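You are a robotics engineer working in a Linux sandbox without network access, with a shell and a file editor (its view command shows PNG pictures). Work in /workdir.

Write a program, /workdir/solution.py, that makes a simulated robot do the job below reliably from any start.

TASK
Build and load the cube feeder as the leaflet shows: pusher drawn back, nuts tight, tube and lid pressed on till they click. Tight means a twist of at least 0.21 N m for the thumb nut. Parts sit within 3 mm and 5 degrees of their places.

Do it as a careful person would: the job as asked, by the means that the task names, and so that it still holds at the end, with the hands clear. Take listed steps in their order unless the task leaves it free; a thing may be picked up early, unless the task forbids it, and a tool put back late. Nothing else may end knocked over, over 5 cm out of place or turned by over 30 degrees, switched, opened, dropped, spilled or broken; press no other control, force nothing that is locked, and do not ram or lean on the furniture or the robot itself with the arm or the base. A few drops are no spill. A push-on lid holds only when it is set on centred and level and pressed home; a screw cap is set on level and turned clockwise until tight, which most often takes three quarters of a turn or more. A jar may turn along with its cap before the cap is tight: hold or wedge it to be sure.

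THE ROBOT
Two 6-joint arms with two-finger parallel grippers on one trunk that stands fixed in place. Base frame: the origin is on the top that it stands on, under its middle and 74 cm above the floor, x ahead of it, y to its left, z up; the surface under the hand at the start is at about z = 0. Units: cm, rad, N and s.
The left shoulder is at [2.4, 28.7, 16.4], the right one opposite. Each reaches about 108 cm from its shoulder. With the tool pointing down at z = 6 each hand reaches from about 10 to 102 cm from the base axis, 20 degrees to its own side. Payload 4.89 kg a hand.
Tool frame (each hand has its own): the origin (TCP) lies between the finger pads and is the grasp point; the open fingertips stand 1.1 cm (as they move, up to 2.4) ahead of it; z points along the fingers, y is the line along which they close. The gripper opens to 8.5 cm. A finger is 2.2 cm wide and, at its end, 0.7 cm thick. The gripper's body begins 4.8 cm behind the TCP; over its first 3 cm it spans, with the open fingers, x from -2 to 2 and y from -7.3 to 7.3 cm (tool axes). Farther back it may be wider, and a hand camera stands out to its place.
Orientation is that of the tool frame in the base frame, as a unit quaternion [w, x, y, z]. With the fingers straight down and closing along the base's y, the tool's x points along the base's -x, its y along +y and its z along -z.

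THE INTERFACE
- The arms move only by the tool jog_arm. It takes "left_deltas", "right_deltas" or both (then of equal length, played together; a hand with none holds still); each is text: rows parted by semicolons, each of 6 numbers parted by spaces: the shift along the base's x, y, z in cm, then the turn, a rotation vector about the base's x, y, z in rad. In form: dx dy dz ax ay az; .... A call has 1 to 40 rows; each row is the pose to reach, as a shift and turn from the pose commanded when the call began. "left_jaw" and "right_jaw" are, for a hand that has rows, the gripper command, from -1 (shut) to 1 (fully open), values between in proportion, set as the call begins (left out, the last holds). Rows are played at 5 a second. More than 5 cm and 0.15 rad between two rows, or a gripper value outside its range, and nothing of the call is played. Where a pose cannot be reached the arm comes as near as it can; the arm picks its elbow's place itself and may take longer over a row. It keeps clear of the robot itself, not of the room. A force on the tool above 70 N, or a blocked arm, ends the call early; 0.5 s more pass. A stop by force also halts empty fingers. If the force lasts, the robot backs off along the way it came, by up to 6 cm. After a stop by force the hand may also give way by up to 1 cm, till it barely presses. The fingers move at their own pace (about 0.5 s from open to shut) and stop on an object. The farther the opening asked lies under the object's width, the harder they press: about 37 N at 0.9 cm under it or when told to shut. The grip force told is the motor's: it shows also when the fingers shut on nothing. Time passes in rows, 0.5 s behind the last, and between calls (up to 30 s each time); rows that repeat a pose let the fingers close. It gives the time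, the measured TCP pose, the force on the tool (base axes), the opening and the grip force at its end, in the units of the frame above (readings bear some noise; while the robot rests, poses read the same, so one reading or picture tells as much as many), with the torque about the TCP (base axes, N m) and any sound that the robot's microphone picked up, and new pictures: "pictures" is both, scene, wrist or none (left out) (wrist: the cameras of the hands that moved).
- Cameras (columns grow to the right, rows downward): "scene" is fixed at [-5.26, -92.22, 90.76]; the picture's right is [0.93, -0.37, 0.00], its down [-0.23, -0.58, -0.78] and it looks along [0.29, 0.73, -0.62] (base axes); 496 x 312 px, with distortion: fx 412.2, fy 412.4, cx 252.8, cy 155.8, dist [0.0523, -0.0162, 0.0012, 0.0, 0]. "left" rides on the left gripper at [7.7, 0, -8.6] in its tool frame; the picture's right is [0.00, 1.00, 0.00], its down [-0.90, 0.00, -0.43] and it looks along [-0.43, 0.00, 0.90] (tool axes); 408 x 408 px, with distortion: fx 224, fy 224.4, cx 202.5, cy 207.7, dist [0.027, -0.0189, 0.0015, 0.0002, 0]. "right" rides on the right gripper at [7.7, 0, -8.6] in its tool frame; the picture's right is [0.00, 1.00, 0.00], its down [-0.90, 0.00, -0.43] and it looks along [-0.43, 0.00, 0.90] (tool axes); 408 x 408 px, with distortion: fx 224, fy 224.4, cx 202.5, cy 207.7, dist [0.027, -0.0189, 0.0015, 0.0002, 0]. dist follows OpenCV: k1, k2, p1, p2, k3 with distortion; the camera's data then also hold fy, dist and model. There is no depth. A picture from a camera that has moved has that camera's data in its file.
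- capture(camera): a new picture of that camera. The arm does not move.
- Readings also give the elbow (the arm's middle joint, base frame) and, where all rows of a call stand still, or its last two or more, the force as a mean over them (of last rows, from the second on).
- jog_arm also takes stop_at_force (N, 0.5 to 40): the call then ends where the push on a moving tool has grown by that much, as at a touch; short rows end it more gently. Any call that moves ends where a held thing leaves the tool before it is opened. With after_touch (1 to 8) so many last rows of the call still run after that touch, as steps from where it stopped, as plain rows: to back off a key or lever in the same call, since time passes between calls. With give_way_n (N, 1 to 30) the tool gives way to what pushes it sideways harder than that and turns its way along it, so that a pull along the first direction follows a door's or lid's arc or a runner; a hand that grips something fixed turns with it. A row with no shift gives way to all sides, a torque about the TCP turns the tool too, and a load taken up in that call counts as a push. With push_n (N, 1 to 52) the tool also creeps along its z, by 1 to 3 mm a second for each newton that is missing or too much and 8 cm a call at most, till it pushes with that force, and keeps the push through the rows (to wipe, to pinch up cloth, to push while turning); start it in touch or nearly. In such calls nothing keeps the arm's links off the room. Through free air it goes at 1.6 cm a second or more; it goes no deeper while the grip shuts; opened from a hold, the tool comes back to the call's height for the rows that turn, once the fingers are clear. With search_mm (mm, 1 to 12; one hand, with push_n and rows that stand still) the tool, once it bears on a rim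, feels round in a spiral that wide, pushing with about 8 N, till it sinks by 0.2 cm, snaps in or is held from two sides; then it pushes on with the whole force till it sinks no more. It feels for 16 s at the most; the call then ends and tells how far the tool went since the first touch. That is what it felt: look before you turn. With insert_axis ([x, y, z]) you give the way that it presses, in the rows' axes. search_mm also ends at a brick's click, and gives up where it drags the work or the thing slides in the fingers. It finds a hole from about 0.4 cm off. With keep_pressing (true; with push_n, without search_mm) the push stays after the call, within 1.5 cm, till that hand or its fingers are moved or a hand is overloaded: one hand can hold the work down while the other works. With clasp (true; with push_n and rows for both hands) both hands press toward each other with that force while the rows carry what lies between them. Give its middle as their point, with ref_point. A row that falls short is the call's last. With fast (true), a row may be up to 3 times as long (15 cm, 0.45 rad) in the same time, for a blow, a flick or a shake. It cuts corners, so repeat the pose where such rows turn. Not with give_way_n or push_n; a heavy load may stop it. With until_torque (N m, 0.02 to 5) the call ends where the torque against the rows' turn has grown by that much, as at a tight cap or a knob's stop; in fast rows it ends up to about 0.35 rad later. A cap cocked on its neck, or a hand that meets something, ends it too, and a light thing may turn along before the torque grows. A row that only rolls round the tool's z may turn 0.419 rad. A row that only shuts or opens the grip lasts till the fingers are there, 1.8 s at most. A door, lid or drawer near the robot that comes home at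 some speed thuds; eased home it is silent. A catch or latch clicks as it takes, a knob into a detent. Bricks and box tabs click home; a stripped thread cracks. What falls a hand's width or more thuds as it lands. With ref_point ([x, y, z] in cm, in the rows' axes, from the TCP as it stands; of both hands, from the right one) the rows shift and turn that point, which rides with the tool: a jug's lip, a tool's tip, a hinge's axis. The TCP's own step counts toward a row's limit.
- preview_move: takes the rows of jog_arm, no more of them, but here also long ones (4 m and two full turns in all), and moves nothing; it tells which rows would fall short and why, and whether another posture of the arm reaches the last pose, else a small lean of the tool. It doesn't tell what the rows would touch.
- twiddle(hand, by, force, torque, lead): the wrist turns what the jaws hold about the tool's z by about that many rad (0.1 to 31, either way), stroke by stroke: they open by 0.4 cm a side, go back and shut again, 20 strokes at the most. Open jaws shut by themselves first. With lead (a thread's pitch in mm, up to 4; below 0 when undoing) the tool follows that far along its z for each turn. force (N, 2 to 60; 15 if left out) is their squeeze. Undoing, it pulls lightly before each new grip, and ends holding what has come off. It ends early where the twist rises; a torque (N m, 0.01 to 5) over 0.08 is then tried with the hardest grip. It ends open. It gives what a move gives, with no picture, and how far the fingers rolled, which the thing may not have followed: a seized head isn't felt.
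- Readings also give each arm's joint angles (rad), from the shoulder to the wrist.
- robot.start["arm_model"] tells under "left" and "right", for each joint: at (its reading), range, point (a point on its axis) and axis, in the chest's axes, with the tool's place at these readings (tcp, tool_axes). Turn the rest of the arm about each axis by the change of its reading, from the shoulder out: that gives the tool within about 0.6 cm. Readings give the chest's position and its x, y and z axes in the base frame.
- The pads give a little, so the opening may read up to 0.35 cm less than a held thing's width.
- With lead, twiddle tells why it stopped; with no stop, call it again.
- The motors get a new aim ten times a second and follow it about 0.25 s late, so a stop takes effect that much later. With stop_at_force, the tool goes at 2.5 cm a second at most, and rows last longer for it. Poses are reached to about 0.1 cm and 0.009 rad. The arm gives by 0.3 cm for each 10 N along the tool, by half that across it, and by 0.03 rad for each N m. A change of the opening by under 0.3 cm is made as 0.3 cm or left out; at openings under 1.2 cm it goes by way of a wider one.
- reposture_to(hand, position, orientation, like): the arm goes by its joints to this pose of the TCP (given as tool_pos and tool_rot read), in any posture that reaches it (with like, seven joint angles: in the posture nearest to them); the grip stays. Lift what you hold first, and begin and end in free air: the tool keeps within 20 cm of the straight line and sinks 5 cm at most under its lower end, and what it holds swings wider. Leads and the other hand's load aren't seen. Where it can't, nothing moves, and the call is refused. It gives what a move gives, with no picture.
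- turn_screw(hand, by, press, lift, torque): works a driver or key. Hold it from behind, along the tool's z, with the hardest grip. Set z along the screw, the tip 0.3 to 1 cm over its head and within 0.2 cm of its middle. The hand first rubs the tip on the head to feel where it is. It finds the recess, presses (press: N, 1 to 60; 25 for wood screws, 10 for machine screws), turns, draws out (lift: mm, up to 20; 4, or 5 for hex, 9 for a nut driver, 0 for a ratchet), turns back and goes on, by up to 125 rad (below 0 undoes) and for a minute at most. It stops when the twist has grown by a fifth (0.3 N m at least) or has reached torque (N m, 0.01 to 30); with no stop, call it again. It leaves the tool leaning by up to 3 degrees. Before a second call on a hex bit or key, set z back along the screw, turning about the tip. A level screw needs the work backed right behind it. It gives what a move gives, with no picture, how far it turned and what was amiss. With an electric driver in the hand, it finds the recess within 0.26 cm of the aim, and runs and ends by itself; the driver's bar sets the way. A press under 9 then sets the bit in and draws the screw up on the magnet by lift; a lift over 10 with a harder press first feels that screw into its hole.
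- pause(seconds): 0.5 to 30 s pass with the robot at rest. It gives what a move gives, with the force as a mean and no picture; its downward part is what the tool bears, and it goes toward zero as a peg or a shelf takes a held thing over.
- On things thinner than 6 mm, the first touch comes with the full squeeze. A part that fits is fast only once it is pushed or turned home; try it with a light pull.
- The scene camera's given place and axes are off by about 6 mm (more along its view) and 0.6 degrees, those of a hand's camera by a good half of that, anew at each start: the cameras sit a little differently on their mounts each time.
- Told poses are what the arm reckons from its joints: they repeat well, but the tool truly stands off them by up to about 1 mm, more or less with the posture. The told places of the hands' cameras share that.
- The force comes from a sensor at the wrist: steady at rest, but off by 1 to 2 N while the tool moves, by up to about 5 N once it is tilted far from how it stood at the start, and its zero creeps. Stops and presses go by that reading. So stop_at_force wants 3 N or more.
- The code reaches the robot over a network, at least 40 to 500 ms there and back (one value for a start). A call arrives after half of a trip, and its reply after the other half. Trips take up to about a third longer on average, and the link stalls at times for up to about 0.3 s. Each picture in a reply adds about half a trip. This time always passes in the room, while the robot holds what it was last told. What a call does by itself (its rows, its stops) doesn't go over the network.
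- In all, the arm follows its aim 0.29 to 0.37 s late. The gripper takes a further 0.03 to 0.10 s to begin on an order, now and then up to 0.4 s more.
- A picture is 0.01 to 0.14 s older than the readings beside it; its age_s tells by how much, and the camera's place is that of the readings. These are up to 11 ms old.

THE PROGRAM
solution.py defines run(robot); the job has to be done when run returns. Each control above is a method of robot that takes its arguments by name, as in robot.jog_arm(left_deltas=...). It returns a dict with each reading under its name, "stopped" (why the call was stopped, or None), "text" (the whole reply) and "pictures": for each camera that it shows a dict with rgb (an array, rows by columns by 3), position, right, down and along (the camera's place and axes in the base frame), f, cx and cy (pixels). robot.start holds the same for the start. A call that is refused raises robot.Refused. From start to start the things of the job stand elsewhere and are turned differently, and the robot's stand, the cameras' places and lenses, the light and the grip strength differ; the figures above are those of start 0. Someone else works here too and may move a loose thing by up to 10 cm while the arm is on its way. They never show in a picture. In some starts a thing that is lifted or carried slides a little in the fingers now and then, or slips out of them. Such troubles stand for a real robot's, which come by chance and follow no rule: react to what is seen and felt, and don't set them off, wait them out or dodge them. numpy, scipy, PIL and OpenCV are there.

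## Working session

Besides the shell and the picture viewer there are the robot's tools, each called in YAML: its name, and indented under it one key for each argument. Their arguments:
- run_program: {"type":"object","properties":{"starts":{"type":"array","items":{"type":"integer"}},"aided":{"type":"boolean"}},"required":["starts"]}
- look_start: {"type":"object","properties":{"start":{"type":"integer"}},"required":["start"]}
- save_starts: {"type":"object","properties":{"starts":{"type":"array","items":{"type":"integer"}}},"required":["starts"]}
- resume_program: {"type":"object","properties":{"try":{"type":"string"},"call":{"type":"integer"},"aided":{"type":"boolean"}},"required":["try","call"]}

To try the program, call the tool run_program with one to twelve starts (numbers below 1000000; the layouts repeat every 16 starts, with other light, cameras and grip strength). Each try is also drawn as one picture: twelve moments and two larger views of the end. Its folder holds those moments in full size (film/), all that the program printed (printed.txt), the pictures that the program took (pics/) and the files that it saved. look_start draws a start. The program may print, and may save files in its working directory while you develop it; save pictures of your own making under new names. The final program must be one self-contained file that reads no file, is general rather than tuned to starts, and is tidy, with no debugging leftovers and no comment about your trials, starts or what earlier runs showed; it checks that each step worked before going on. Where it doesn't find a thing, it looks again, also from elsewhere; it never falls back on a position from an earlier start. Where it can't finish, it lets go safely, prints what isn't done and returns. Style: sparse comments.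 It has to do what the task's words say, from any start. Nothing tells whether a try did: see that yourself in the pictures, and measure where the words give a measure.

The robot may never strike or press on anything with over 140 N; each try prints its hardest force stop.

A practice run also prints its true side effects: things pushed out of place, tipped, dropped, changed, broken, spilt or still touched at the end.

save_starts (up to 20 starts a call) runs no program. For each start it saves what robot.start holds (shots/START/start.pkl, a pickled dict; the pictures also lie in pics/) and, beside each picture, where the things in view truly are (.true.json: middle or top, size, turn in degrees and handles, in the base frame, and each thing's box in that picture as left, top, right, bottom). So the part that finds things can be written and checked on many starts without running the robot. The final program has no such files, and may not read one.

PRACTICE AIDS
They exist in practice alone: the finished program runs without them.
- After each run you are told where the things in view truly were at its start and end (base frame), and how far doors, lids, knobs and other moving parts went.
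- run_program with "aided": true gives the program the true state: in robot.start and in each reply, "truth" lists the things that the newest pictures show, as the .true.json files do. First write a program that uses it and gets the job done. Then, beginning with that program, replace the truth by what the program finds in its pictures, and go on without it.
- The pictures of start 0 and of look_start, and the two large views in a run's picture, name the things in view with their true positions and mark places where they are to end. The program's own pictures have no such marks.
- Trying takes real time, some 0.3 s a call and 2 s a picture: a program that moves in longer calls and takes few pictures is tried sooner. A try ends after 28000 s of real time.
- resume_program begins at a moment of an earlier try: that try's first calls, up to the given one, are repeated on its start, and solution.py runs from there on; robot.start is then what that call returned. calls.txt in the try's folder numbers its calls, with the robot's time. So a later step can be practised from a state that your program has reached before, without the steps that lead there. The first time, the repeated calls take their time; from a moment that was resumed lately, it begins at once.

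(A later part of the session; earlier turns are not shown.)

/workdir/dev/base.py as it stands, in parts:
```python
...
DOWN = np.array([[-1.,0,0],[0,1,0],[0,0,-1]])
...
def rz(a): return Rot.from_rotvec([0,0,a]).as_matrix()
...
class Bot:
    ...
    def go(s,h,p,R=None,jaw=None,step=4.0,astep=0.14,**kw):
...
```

View /workdir/m.png

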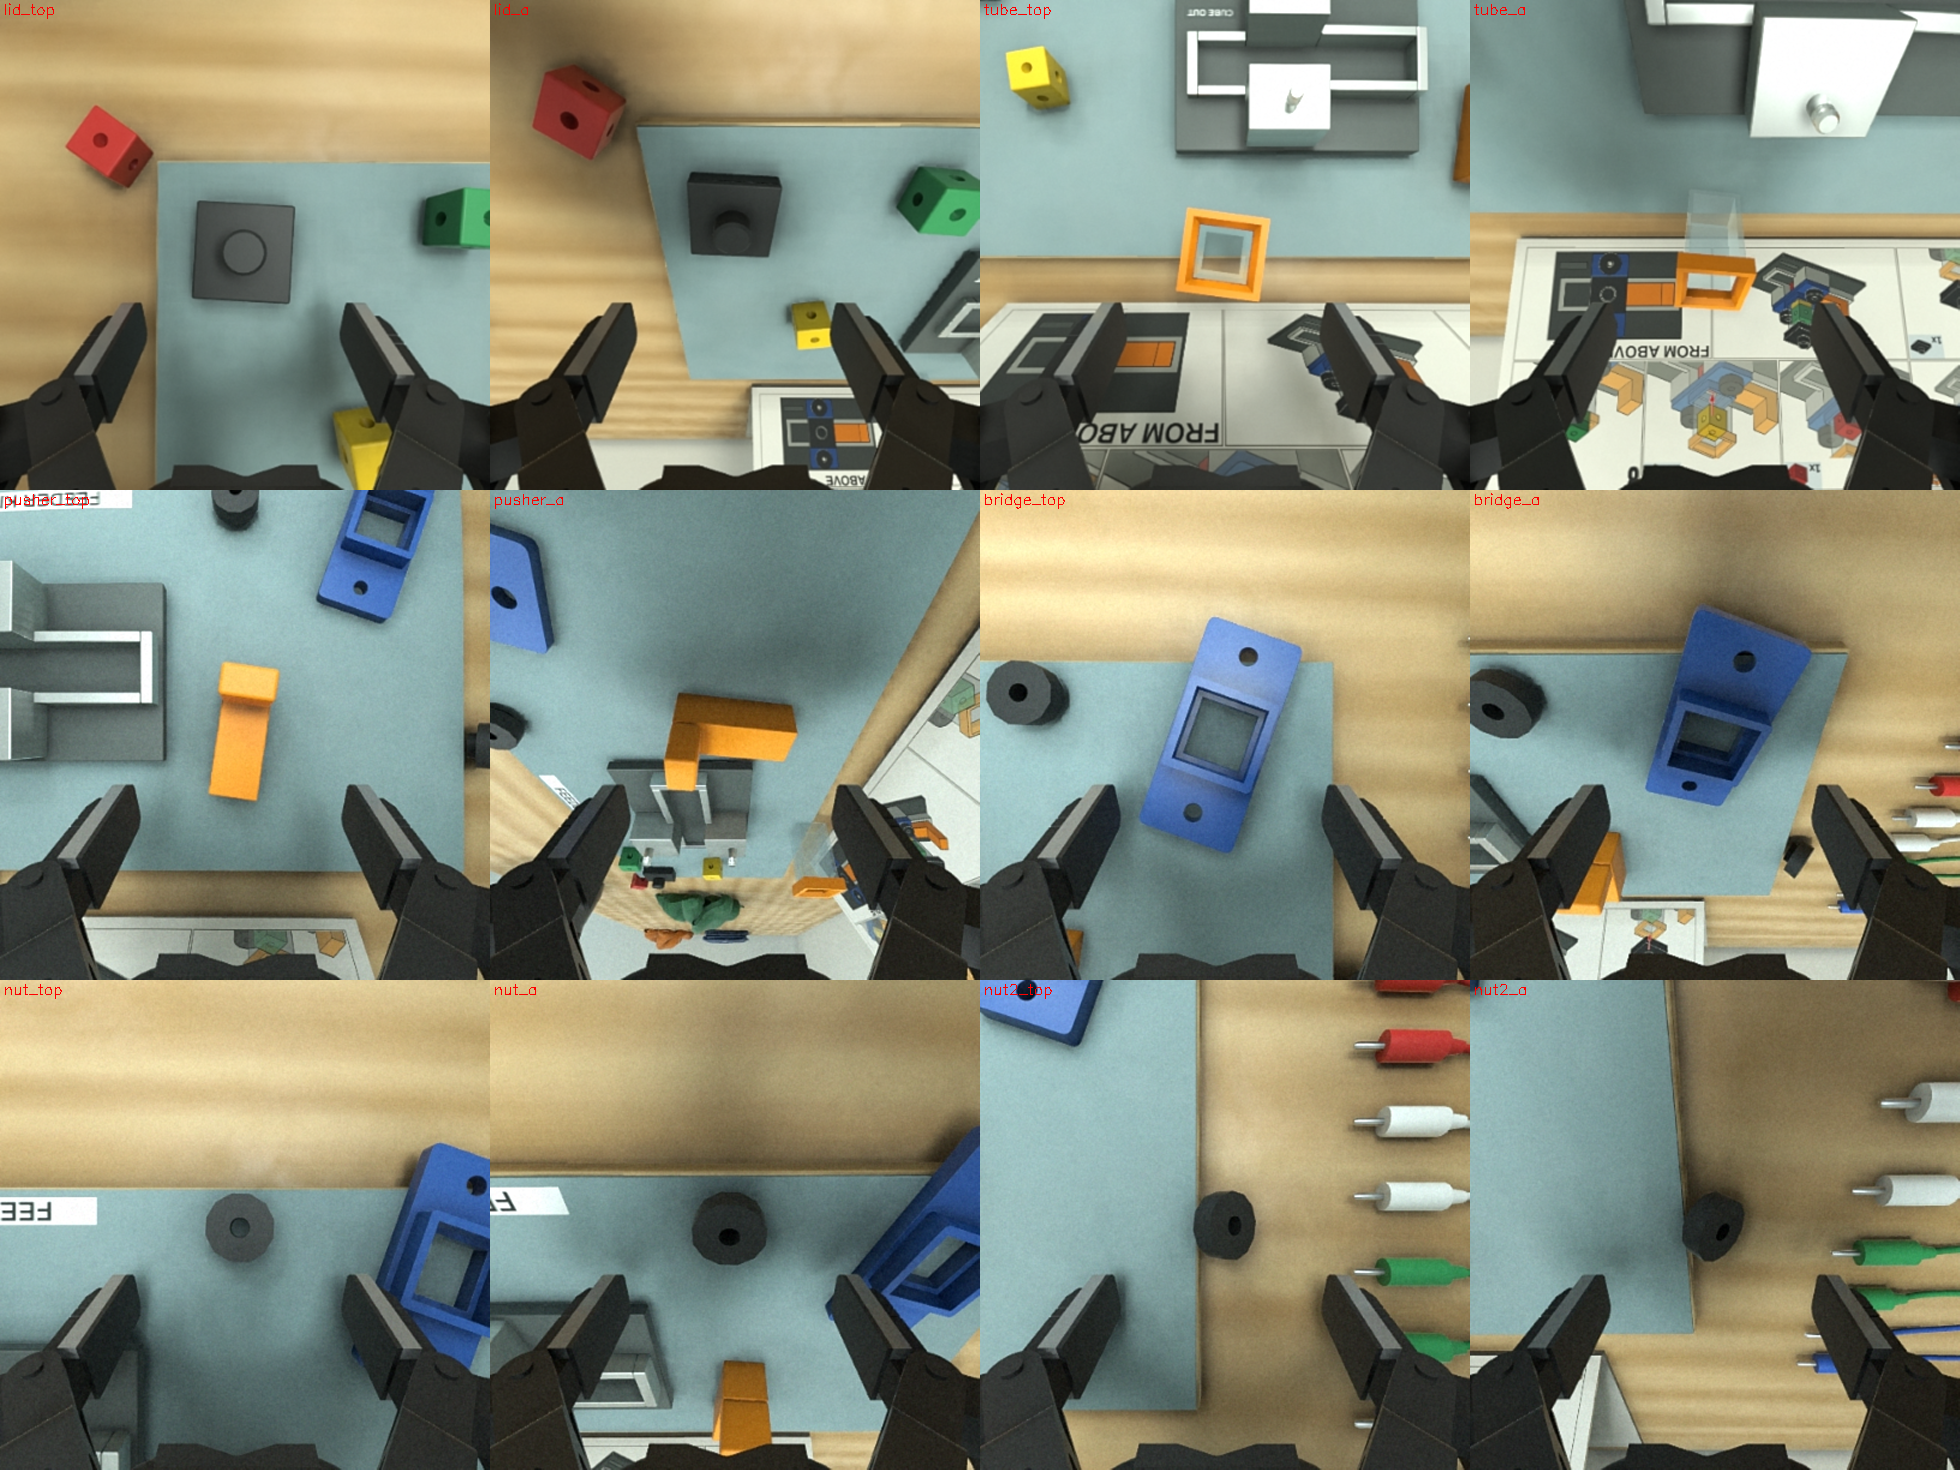

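```bash
cd /workdir; cat > dev/geo.py <<'E'
"""dimension fitting (development only)"""
import numpy as np, cv2, pickle
from scipy.spatial.transform import Rotation as Rot
from scipy.optimize import least_squares
from scipy.ndimage import map_coordinates
def rv(w): return Rot.from_rotvec(w).as_matrix()
def load(d,n):
    p=pickle.load(open(f'{d}/{n}.pkl','rb'))[0]
    p=dict(p); p['name']=n
    p['R']=np.array([p['right'],p['down'],p['along']]).T
    u,_,vt=np.linalg.svd(p['R']); p['R']=u@vt
    p['im']=cv2.GaussianBlur(p['rgb'].astype(np.float32),(0,0),0.6)
    return p
def campose(p,c):
    return p['position']+p['R']@c[:3], p['R']@rv(c[3:])
def proj(p,X,c=np.zeros(6)):
    o,R=campose(p,c)
    Y=(X-o)@R; x=Y[:,0]/Y[:,2]; y=Y[:,1]/Y[:,2]
    k1,k2,p1,p2,k3=p['dist']; r2=x*x+y*y; g=1+k1*r2+k2*r2*r2
    return np.c_[p['f']*(x*g+2*p1*x*y+p2*(r2+2*x*x))+p['cx'], p['fy']*(y*g+p1*(r2+2*y*y)+2*p2*x*y)+p['cy']]
def rect(x0,x1,y0,y1): return np.array([[x0,y0],[x1,y0],[x1,y1],[x0,y1]],float)
def ngon(cx,cy,r,n,a0=0):
    a=a0+np.arange(n)*2*np.pi/n; return np.c_[cx+r*np.cos(a),cy+r*np.sin(a)]
def planes(s):
    P,z0,z1=s[:3]; e=np.roll(P,-1,0)-P; n=np.c_[e[:,1],-e[:,0]]; n/=np.linalg.norm(n,axis=1)[:,None]
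    N=np.r_[np.c_[n,np.zeros(len(n))],[[0,0,1],[0,0,-1]]]; d=np.r_[(n*P).sum(1),z1,-z0]
    return N,d
def inside(sol,X,eps=0):
    m=np.zeros(len(X),bool)
    for s in sol:
        N,d=planes(s); m|=((X@N.T-d)<eps).all(1)
    return m
def hidden(sol,X,o):
    m=np.zeros(len(X),bool); D=o-X
    for s in sol:
        N,d=planes(s); a=d-0.012-X@N.T; b=D@N.T
        with np.errstate(all='ignore'): t=a/b
        hi=np.where(b>0,t,np.inf).min(1); lo=np.where(b<0,t,-np.inf).max(1)
        m|=(hi>np.maximum(lo,0))&~((b==0)&(a<0)).any(1)
    return m
def segs(sol,marks):
    A=[];B=[];K=[]
    for s in sol:
        P,z0,z1=s[:3]; Q=np.roll(P,-1,0); n=len(P)
        for z in (z0,z1):
            A+=list(np.c_[P,[z]*n]); B+=list(np.c_[Q,[z]*n]); K+=[0]*n
        A+=list(np.c_[P,[z0]*n]); B+=list(np.c_[P,[z1]*n]); K+=[0 if n<=4 else 1]*n
    for P,z in marks:
        n=len(P); A+=list(np.c_[P,[z]*n]); B+=list(np.c_[np.roll(P,-1,0),[z]*n]); K+=[2]*n
    return np.array(A),np.array(B),np.array(K)
def samples(sol,marks,step=0.2):
    A,B,K=segs(sol,marks); I=[];T=[]
    for i in range(len(A)):
        n=max(1,int(np.linalg.norm(B[i]-A[i])/step)); I+=[i]*n; T+=list((np.arange(n)+.5)/n)
    I=np.array(I);T=np.array(T); X=A[I]+(B[I]-A[I])*T[:,None]
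    t=(B-A)[I]; t/=np.linalg.norm(t,axis=1)[:,None]
    u=np.cross(t,[0,0,1.]); vert=np.linalg.norm(u,axis=1)<.1; u[vert]=[1,0,0]; v=np.cross(t,u)
    cnt=sum(inside(sol,X+0.02*(np.cos(a)*u+np.sin(a)*v)).astype(int) for a in (np.arange(8)+.5)*np.pi/4)
    keep=(K[I]>0)|((cnt!=4)&(cnt<8))
    return I[keep],T[keep]
def fingers(p):
    m=np.zeros((408,408),np.uint8)
    L=np.array([[0,310],[45,300],[95,245],[128,245],[130,285],[100,360],[125,380],[204,380],[204,408],[0,408]])
    cv2.fillPoly(m,[L],1); L[:,0]=408-L[:,0]; cv2.fillPoly(m,[L],1); return m>0
def match(p,uv,nrm,r):
    s=np.arange(-r-1,r+1.01,.25); tn=np.c_[-nrm[:,1],nrm[:,0]]
    pr=0
    for k in (-1,0,1):
        q=uv[:,None]+s[None,:,None]*nrm[:,None]+k*tn[:,None]
        pr=pr+cv2.remap(p['im'],q[...,0].astype(np.float32),q[...,1].astype(np.float32),cv2.INTER_CUBIC)/3
    g=np.linalg.norm(pr[:,4:]-pr[:,:-4],axis=2); ss=s[2:-2]
    pk=(g[:,1:-1]>=g[:,:-2])&(g[:,1:-1]>g[:,2:])
    sc=np.where(pk,g[:,1:-1]*np.exp(-.5*(ss[1:-1]/r)**2*2),0); j=sc.argmax(1)+1; i=np.arange(len(j))
    a,b,c=g[i,j-1],g[i,j],g[i,j+1]
    return ss[j]+.25*.5*(a-c)/np.minimum(a-2*b+c,-1e-6), np.where(sc.max(1)>0,b,0)
def fit(model,par,free,views,pose,cam,fitcam=True,radii=(4,3,2,1.5,1.2),out='/workdir/m.png',posew=(1,1,300,300,300,1),zoom=3,cols=3,camw=(3,3,3,150,150,150)):
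    par=dict(par); pose=np.array(pose,float); cam=np.array(cam,float); pose0=pose.copy(); cam0=cam.copy()
    def pts(par,pose,I,T):
        A,B,K=segs(*model(par)); R=rv(pose[3:]); return (A[I]+(B[I]-A[I])*T[:,None])@R.T+pose[:3],(B-A)[I]@R.T,K[I]
    for r in list(radii)+[0]:
        sol,marks=model(par); I,T=samples(sol,marks); X,t,K=pts(par,pose,I,T); R=rv(pose[3:]); obs=[]
        for p in views:
            o,_=campose(p,cam); ol=(o-pose[:3])@R; Xl=(X-pose[:3])@R
            vis=~hidden(sol,Xl,ol)
            uv=proj(p,X,cam); d=proj(p,X+t*.01,cam)-uv; d/=np.linalg.norm(d,axis=1)[:,None]+1e-12; n=np.c_[-d[:,1],d[:,0]]
            vis&=(uv>5).all(1)&(uv<402).all(1)
            k1=K==1
            if k1.any():
                ray=Xl-ol; ray/=np.linalg.norm(ray,axis=1)[:,None]
                vis&=~(k1&inside(sol,Xl+0.03*ray))
            ui=np.clip(uv.astype(int),0,407); vis&=~p.get('mask',fingers(p))[ui[:,1],ui[:,0]]
            idx=np.flatnonzero(vis)
            off,g=match(p,uv[idx],n[idx],max(r,1.2)); ok=g>4
            obs.append((p,idx[ok],uv[idx][ok]+off[ok,None]*n[idx][ok],n[idx][ok],np.minimum(g[ok]/15,1),uv[idx]))
        if r==0: break
        def res(x):
            q=dict(par); q.update(zip(free,x[12:])); X,_,_=pts(q,x[:6],I,T); c=x[6:12]
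            e=[((proj(p,X[i],c)-m)*n).sum(1)*w for p,i,m,n,w,_ in obs]
            return np.concatenate(e)
        x0=np.r_[pose,cam,[par[k] for k in free]]; x=x0.copy()
        pw=np.r_[posew,np.array(camw)*(1 if fitcam else 1000),[3]*len(free)]; xp=np.r_[pose0,cam0,x0[12:]]
        for it in range(4):
            e=res(x); J=np.array([(res(x+1e-4*np.eye(len(x))[k])-e)/1e-4 for k in range(len(x))]).T
            w=1/(1+(e/(r*.3))**2)
            H=J.T@(J*w[:,None])+np.diag(pw**2); x=x-np.linalg.solve(H,J.T@(w*e)+pw**2*(x-xp))
        pose,cam=x[:6],x[6:12]; par.update(zip(free,x[12:]))
    print('med',np.median(abs(res(x))).round(3),'pose',pose[:3].round(3),np.degrees(pose[3:]).round(2),'cam',cam[:3].round(3),np.degrees(cam[3:]).round(2))
    print({k:round(float(par[k]),3) for k in free})
    ims=[]
    for p,i,m,n,w,uv in obs:
        c=(uv.min(0)+uv.max(0))/2; h=(uv.max(0)-uv.min(0)).max()/2+8; z=600/(2*h)
        M=np.array([[z,0,300-z*c[0]],[0,z,300-z*c[1]]]); im=cv2.warpAffine(np.ascontiguousarray(p['rgb'][:,:,::-1]),M,(600,600),flags=cv2.INTER_CUBIC)
        im=(255*(im/255.)**.7).astype(np.uint8)
        for q in uv: cv2.circle(im,tuple(np.round((M@np.r_[q,1])).astype(int)),1,(255,0,255),-1)
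        ims.append(im)
    while len(ims)%cols: ims.append(np.zeros_like(ims[0]))
    cv2.imwrite(out,np.vstack([np.hstack(ims[i:i+cols]) for i in range(0,len(ims),cols)]))
    return par,pose,cam
E
cat > dev/fit_base.py <<'E'
from geo import *
D='/workdir/runs/004_start10'
V=[load(D,n) for n in 'base_top base_top2 base_top3 base_a base_b base_c'.split()]
print(V[0]['f'],V[0]['cx'],V[0]['cy'])
def model(p):
    s=[(rect(-8.4,8.4,-5.6,5.6),0,p['t'])]
    for g in (1,-1):
        y=sorted([g*p['yi'],g*p['yb']]); s.append((rect(p['b0'],p['b1'],*y),p['t'],p['hb']))
        y=sorted([g*p['yi'],g*p['yw']])
        s.append((rect(p['r1'],p['b0'],*y),p['t'],p['hr'])); s.append((rect(p['b1'],p['f0'],*y),p['t'],p['hf']))
        s.append((ngon(p['sx'],g*p['sy'],p['sr'],16),p['hb'],p['hs']))
    s.append((rect(p['r0'],p['r1'],-p['yw'],p['yw']),p['t'],p['hr']))
    s.append((rect(p['f0'],p['f1'],-p['yw'],p['yw']),p['t'],p['hf']))
    return s,[]
par=dict(t=.6,yi=1.5,yb=5.3,b0=-1.2,b1=3.6,hb=3.5,yw=2.1,r0=-7.9,r1=-7.3,hr=2.2,f0=6.9,f1=7.5,hf=1.4,sx=1.2,sy=3.8,sr=.35,hs=5.2)
fit(model,par,list(par),V,[37,-5,1.2,0,0,-np.pi/2],np.zeros(6),radii=(6,5,4,3,2,1.5,1.2),posew=(1,1,1,300,300,1))
E
cd dev; time python3 fit_base.py
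```

```text
224.0 202.5 207.7
med 0.249 pose [37.097 -5.105  1.368] [ 3.000e-02  0.000e+00 -9.005e+01] cam [-0.074 -0.27   0.358] [-0.21  0.31 -0.1 ]
{'t': 0.734, 'yi': 1.497, 'yb': 5.28, 'b0': -1.198, 'b1': 3.573, 'hb': 3.426, 'yw': 2.089, 'r0': -8.088, 'r1': -7.452, 'hr': 1.906, 'f0': 6.838, 'f1': 6.831, 'hf': 1.323, 'sx': 1.22, 'sy': 4.004, 'sr': 0.336, 'hs': 4.994}
real	0m3.122s
user	0m4.595s
sys	0m0.220s
```

View /workdir/m.png

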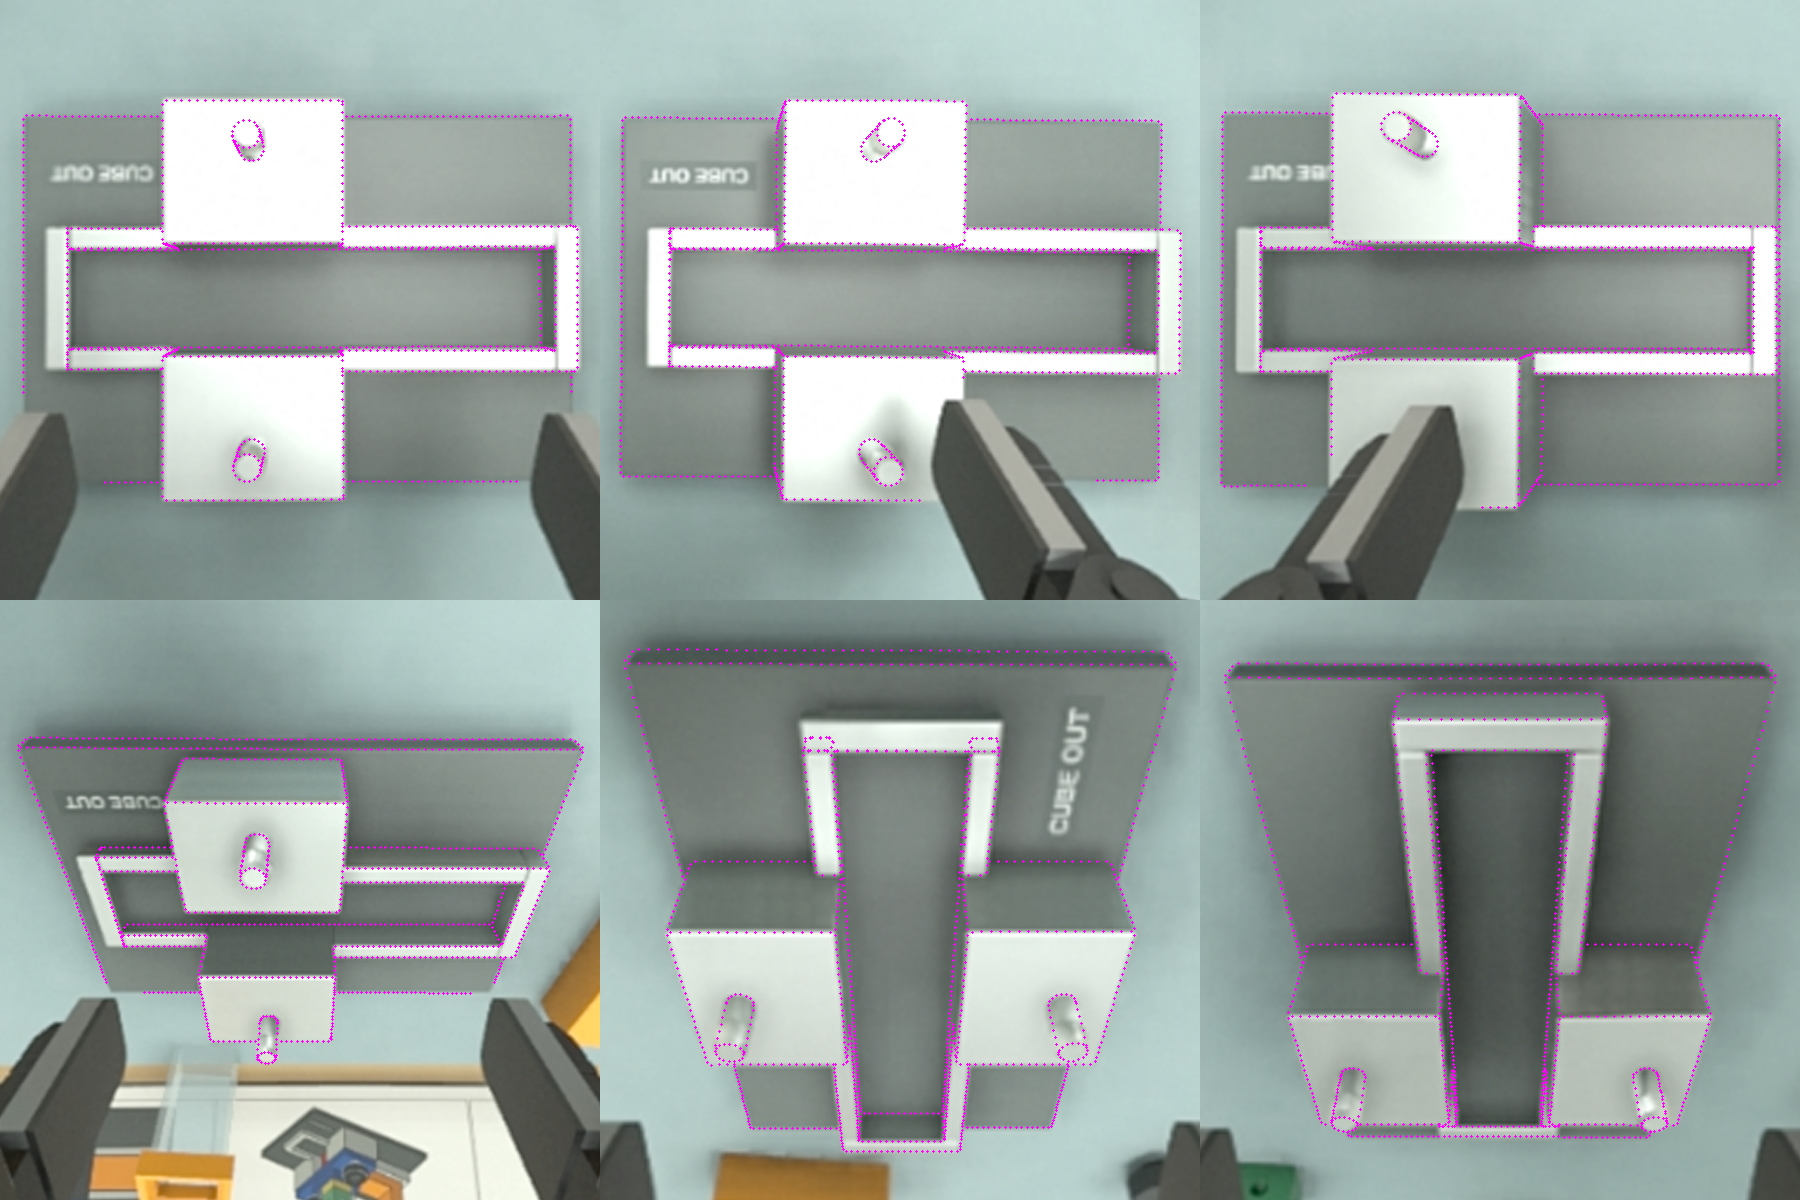

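```bash
cd /workdir/dev; sed -i 's/^par=.*/par=dict(t=.8,yi=1.5,yb=5.3,b0=-1.2,b1=3.6,hb=3.5,yw=2.1,r0=-8.1,r1=-7.45,hr=2.0,f0=6.85,f1=7.45,hf=1.4,sx=1.2,sy=4.0,sr=.35,hs=5.1)/; s/^fit(.*/fit(model,par,list(par),V,[37.1,-5.1,1.3,0,0,-np.pi\/2],[-.07,-.27,.36,*np.radians([-.21,.31,-.1])],radii=(2,2,1.5,1.2,1.2),posew=(1,1,1,300,300,1),camw=(1,1,1,30,30,30))/' fit_base.py; python3 fit_base.py
cat > fit_parts.py <<'E'
from geo import *
import sys
D='/workdir/runs/004_start10'
camR=[-.07,-.27,.36,*np.radians([-.21,.31,-.1])]
def V(s): return [load(D,n) for n in s.split()]
def ring(o,i,z0,z1):
    return [(rect(-o,o,i,o),z0,z1),(rect(-o,o,-o,-i),z0,z1),(rect(i,o,-i,i),z0,z1),(rect(-o,-i,-i,i),z0,z1)]
def lid(p): return [(rect(-p['a'],p['a'],-p['a'],p['a']),0,p['h']),(ngon(0,0,p['r'],24),p['h'],p['H'])],[]
def tube(p): return ring(p['o'],p['i'],p['z0'],6.6)+ring(p['to'],p['ti'],0,p['z0']),[]
def pusher(p): return [(rect(-3.5,3.5,-p['w'],p['w']),0,p['h']),(rect(-3.5,p['x'],-p['w2'],p['w2']),p['h'],p['H'])],[]
def bridge(p):
    a,b,i=p['a'],p['b'],p['i']
    return [(rect(-a,a,i,b),0,p['t']),(rect(-a,a,-b,-i),0,p['t']),(rect(i,a,-i,i),0,p['t']),(rect(-a,-i,-i,i),0,p['t'])]+ring(p['so'],p['si'],p['t'],p['H']),[(ngon(0,g*p['hy'],p['hr'],16),p['t']) for g in (1,-1)]
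def nut(p): return [(ngon(0,0,p['r'],12,p['a0']),0,p['h'])],[(ngon(0,0,p['hr'],16),p['h'])]
r=np.radians
par=dict(a=2.35,h=1.2,r=.9,H=2.6)
fit(lid,par,list(par),V('lid_top lid_a base_c'),[28.8,-28.4,1.3,0,0,r(-93)],camR,False,out='/workdir/a.png')
par=dict(o=2,i=1.65,z0=5.8,to=1.6,ti=1.4)
fit(tube,par,list(par),V('tube_top tube_a base_a'),[49.6,-10.1,1.3,0,0,r(173)],camR,False,out='/workdir/b.png',radii=(4,3,2,1.5,1.2))
cv2.imwrite('/workdir/m.png',np.vstack([cv2.imread('/workdir/a.png'),cv2.imread('/workdir/b.png')]))
par=dict(w=1.4,w2=1.4,h=2.2,x=-1.9,H=5)
_,_,camL=fit(pusher,par,list(par),V('pusher_top pusher_a nut_a'),[41.1,8.3,1.2,0,0,r(-8)],np.zeros(6),True,out='/workdir/a.png',radii=(8,6,5,4,3,2,1.5,1.2),posew=(10,10,10,300,300,1))
par=dict(a=2.4,b=5.3,i=1.45,t=.6,so=2.05,si=1.7,H=1.8,hy=4,hr=.45)
fit(bridge,par,list(par),V('bridge_top bridge_a pusher_top'),[27.9,17.1,1.2,0,0,r(-109)],camL,True,out='/workdir/b.png',radii=(4,3,2,1.5,1.2))
par=dict(r=1.5,a0=0,h=1.5,hr=.4)
fit(nut,par,list(par),V('nut_top nut_a bridge_top'),[26,7.9,1.2,0,0,r(-17)],camL,False,out='/workdir/c.png',posew=(1,1,1,300,300,300))
cv2.imwrite('/workdir/m2.png',np.vstack([cv2.imread(f'/workdir/{c}.png') for c in 'abc']))
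E
python3 fit_parts.py
```

```text
224.0 202.5 207.7
med 0.244 pose [37.097 -5.105  1.367] [ 4.000e-02 -2.000e-02 -9.006e+01] cam [-0.071 -0.279  0.357] [-0.24  0.3  -0.1 ]
{'t': 0.736, 'yi': 1.497, 'yb': 5.281, 'b0': -1.199, 'b1': 3.573, 'hb': 3.427, 'yw': 2.088, 'r0': -8.09, 'r1': -7.454, 'hr': 1.908, 'f0': 6.824, 'f1': 7.48, 'hf': 1.326, 'sx': 1.234, 'sy': 4.025, 'sr': 0.349, 'hs': 4.971}
med 0.259 pose [ 28.843 -28.489   1.3  ] [-9.000e-02  1.000e-02 -9.314e+01] cam [-0.07 -0.27  0.36] [-0.21  0.31 -0.1 ]
{'a': 2.341, 'h': 1.03, 'r': 0.866, 'H': 2.477}
med 0.375 pose [ 49.659 -10.215   1.299] [4.0000e-02 4.0000e-02 1.7259e+02] cam [-0.07 -0.27  0.36] [-0.21  0.31 -0.1 ]
{'o': 1.988, 'i': 1.656, 'z0': 6.028, 'to': 1.691, 'ti': 1.358}
med 0.183 pose [41.151  8.395  1.285] [ 0.    0.11 -8.02] cam [0.12  0.293 0.711] [ 0.22 -0.03 -0.05]
{'w': 1.403, 'w2': 1.382, 'h': 2.328, 'x': -1.957, 'H': 4.925}
med 0.172 pose [27.922 17.067  1.201] [-1.0000e-02  9.0000e-02 -1.0935e+02] cam [0.033 0.154 0.926] [-0.17 -0.12 -0.09]
{'a': 2.391, 'b': 5.281, 'i': 1.441, 't': 0.815, 'so': 2.101, 'si': 1.71, 'H': 1.818, 'hy': 3.99, 'hr': 0.455}
med 0.263 pose [26.075  7.961  1.356] [  0.   0. -17.] cam [0.12  0.293 0.711] [ 0.22 -0.03 -0.05]
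{'r': 1.505, 'a0': -0.015, 'h': 1.477, 'hr': 0.437}
```

View /workdir/m.png

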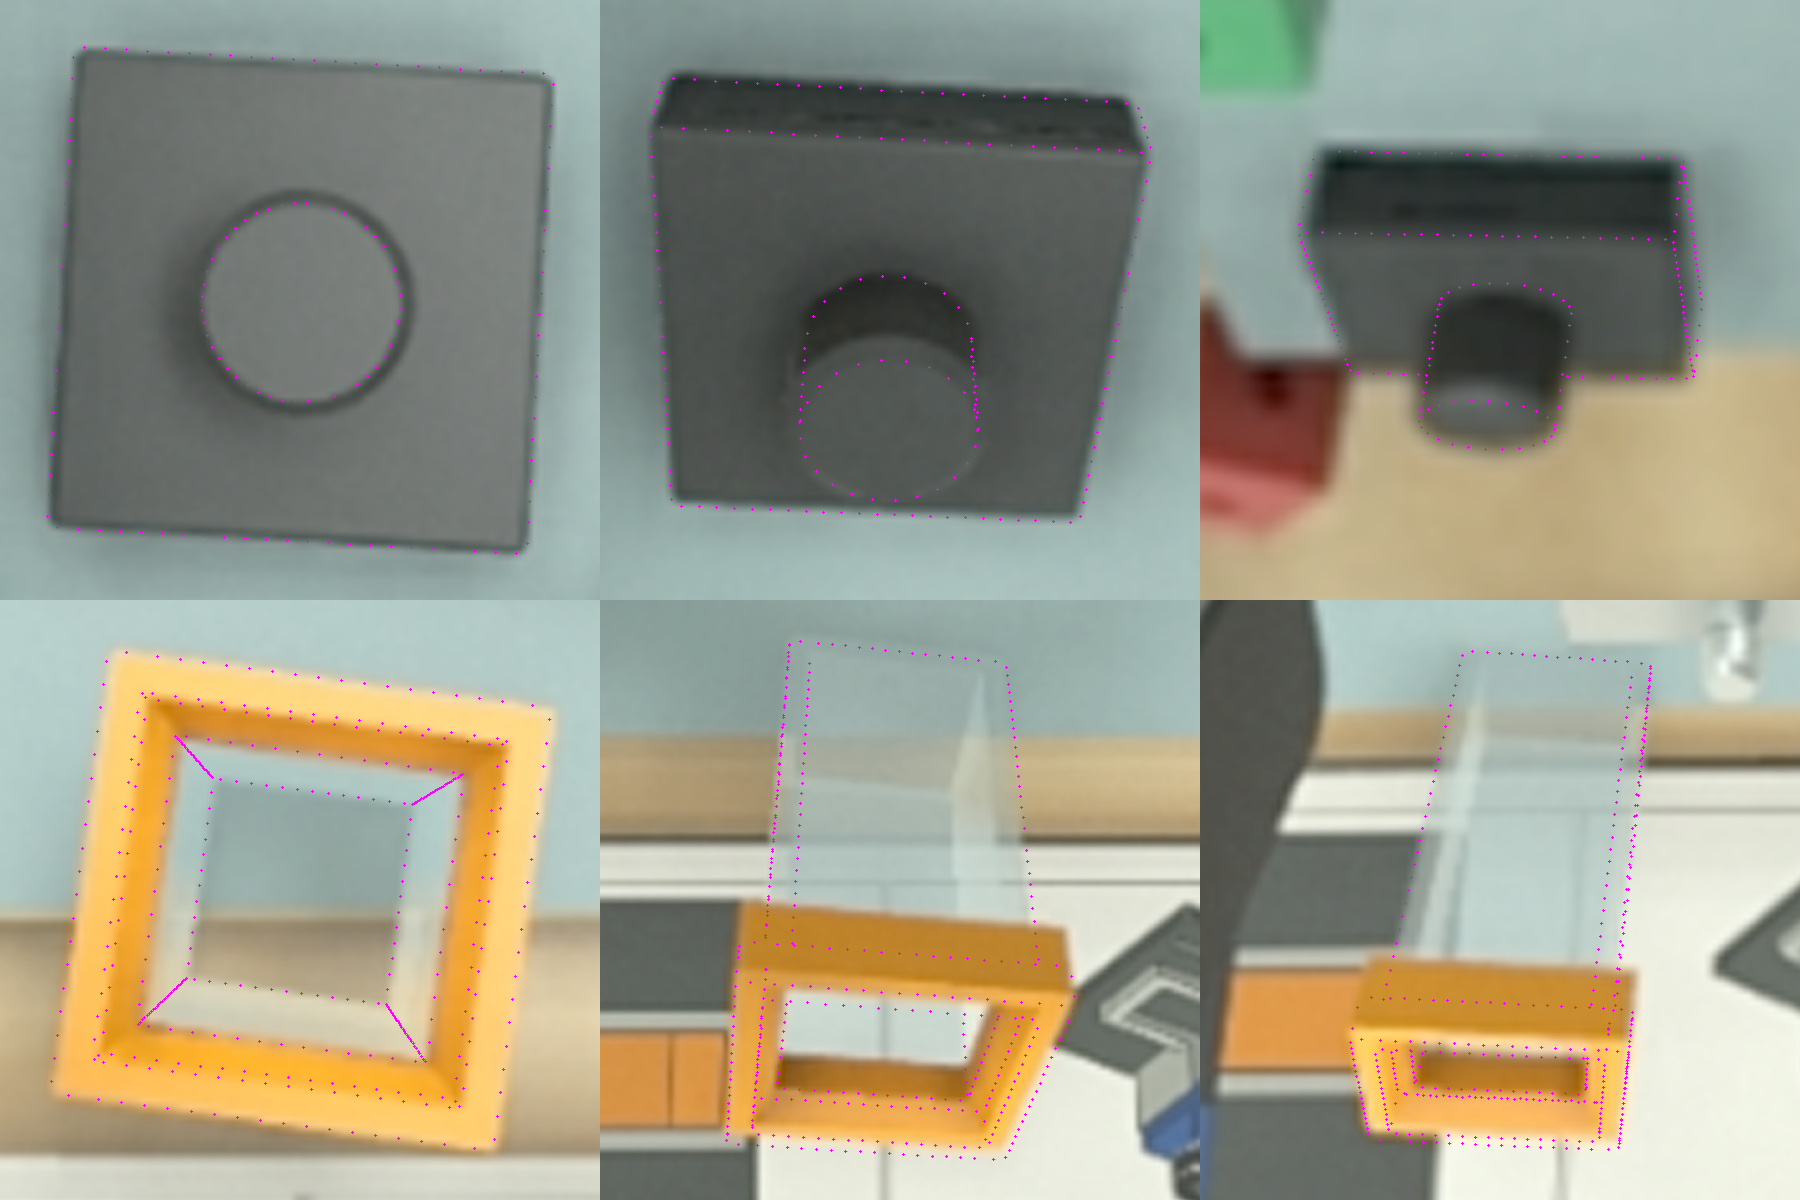

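View /workdir/m2.png

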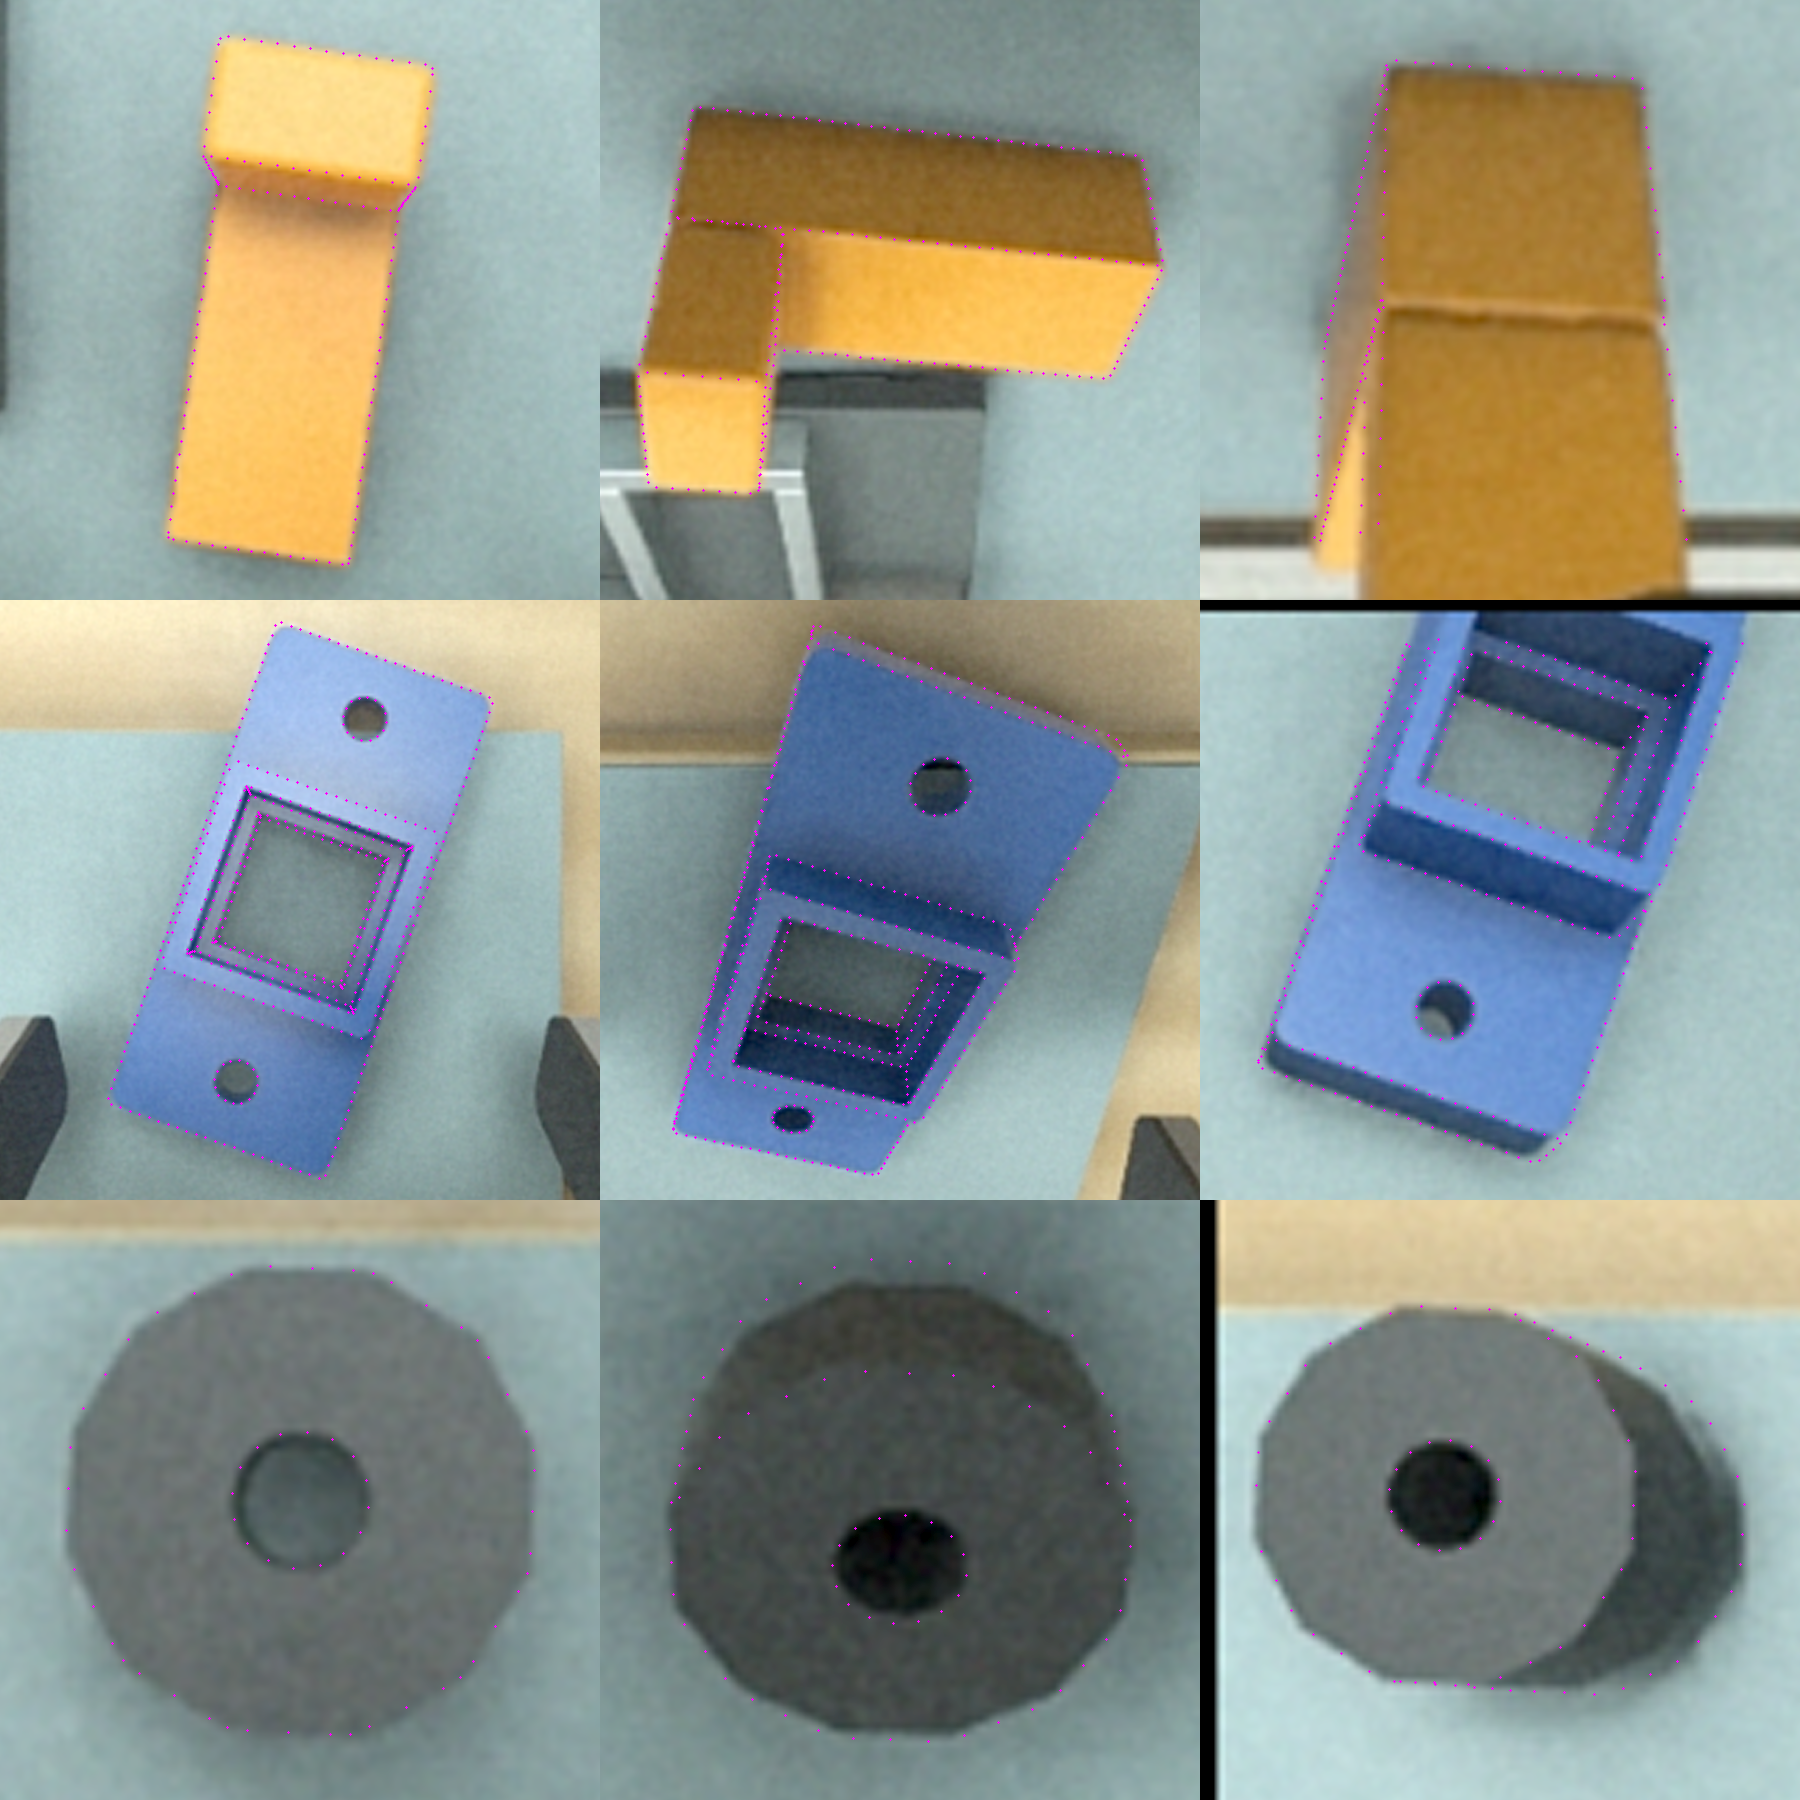

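```bash
cd /workdir; cat > dev/e3.py <<'E'
import pickle
def run(robot):
    b=Bot(robot)
    b.go('left',[40,35,32])
    b.go('right',[44,-18,12])
    T=np.array([45,-18,8.])
    def err(T,R):
        p,Q=b.pose('right'); return (p-T).round(2), np.degrees(Rot.from_matrix(Q@R.T).as_rotvec()).round(2)
    for T,R in ((np.array([45,-18,8.]),DOWN),(np.array([40,-16,12.]),rz(1.0)@DOWN),(np.array([45,-18,8.]),DOWN)):
        for i in range(4):
            b.go('right',T,R); print(i,*err(T,R),b.last['right_force'])
    p0,R0=b.pose('right')
    for i in range(8):
        b.last=robot.jog_arm(right_deltas='%f 0 0 0 0 0'%(0.03 if i<4 else -0.03)); print('step',*err(p0,R0))
    for jaw in (1,0.5,0,-0.3,-1):
        b.go('right',[45,-18,5.],DOWN,jaw=jaw); b.go('right',[45,-18,5.],DOWN,pictures='wrist')
        pickle.dump((b.last['pictures']['right'],None,b.pose('right'),b.last['right_grip_width']),open('jaw%d.pkl'%(jaw*10),'wb'))
        f0=b.last['right_force']
        r=b.go('right',[45,-18,1.5],DOWN,stop_at_force=4,step=0.2)
        print(jaw,r['right_grip_width'],r['right_tool_pos'],f0,r['right_force'],r['time'])
        b.last=r=robot.pause(seconds=0.5); print('   ',r['right_tool_pos'],r['right_force'])
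        b.last=r=robot.jog_arm(right_deltas='0 0 1 0 0 0;0 0 1 0 0 0'); print('   up1',r['right_tool_pos'],r['right_force'])
    print(r['text']); print(r.keys())
    print(robot.preview_move(right_deltas='0 0 10 0 0 0; 0 0 10 0 0 3.1; 0 0 10 0 0 -3.1;100 0 0 0 0 0'))
E
cat dev/base.py dev/e3.py > solution.py
```

```text
(no output)
```

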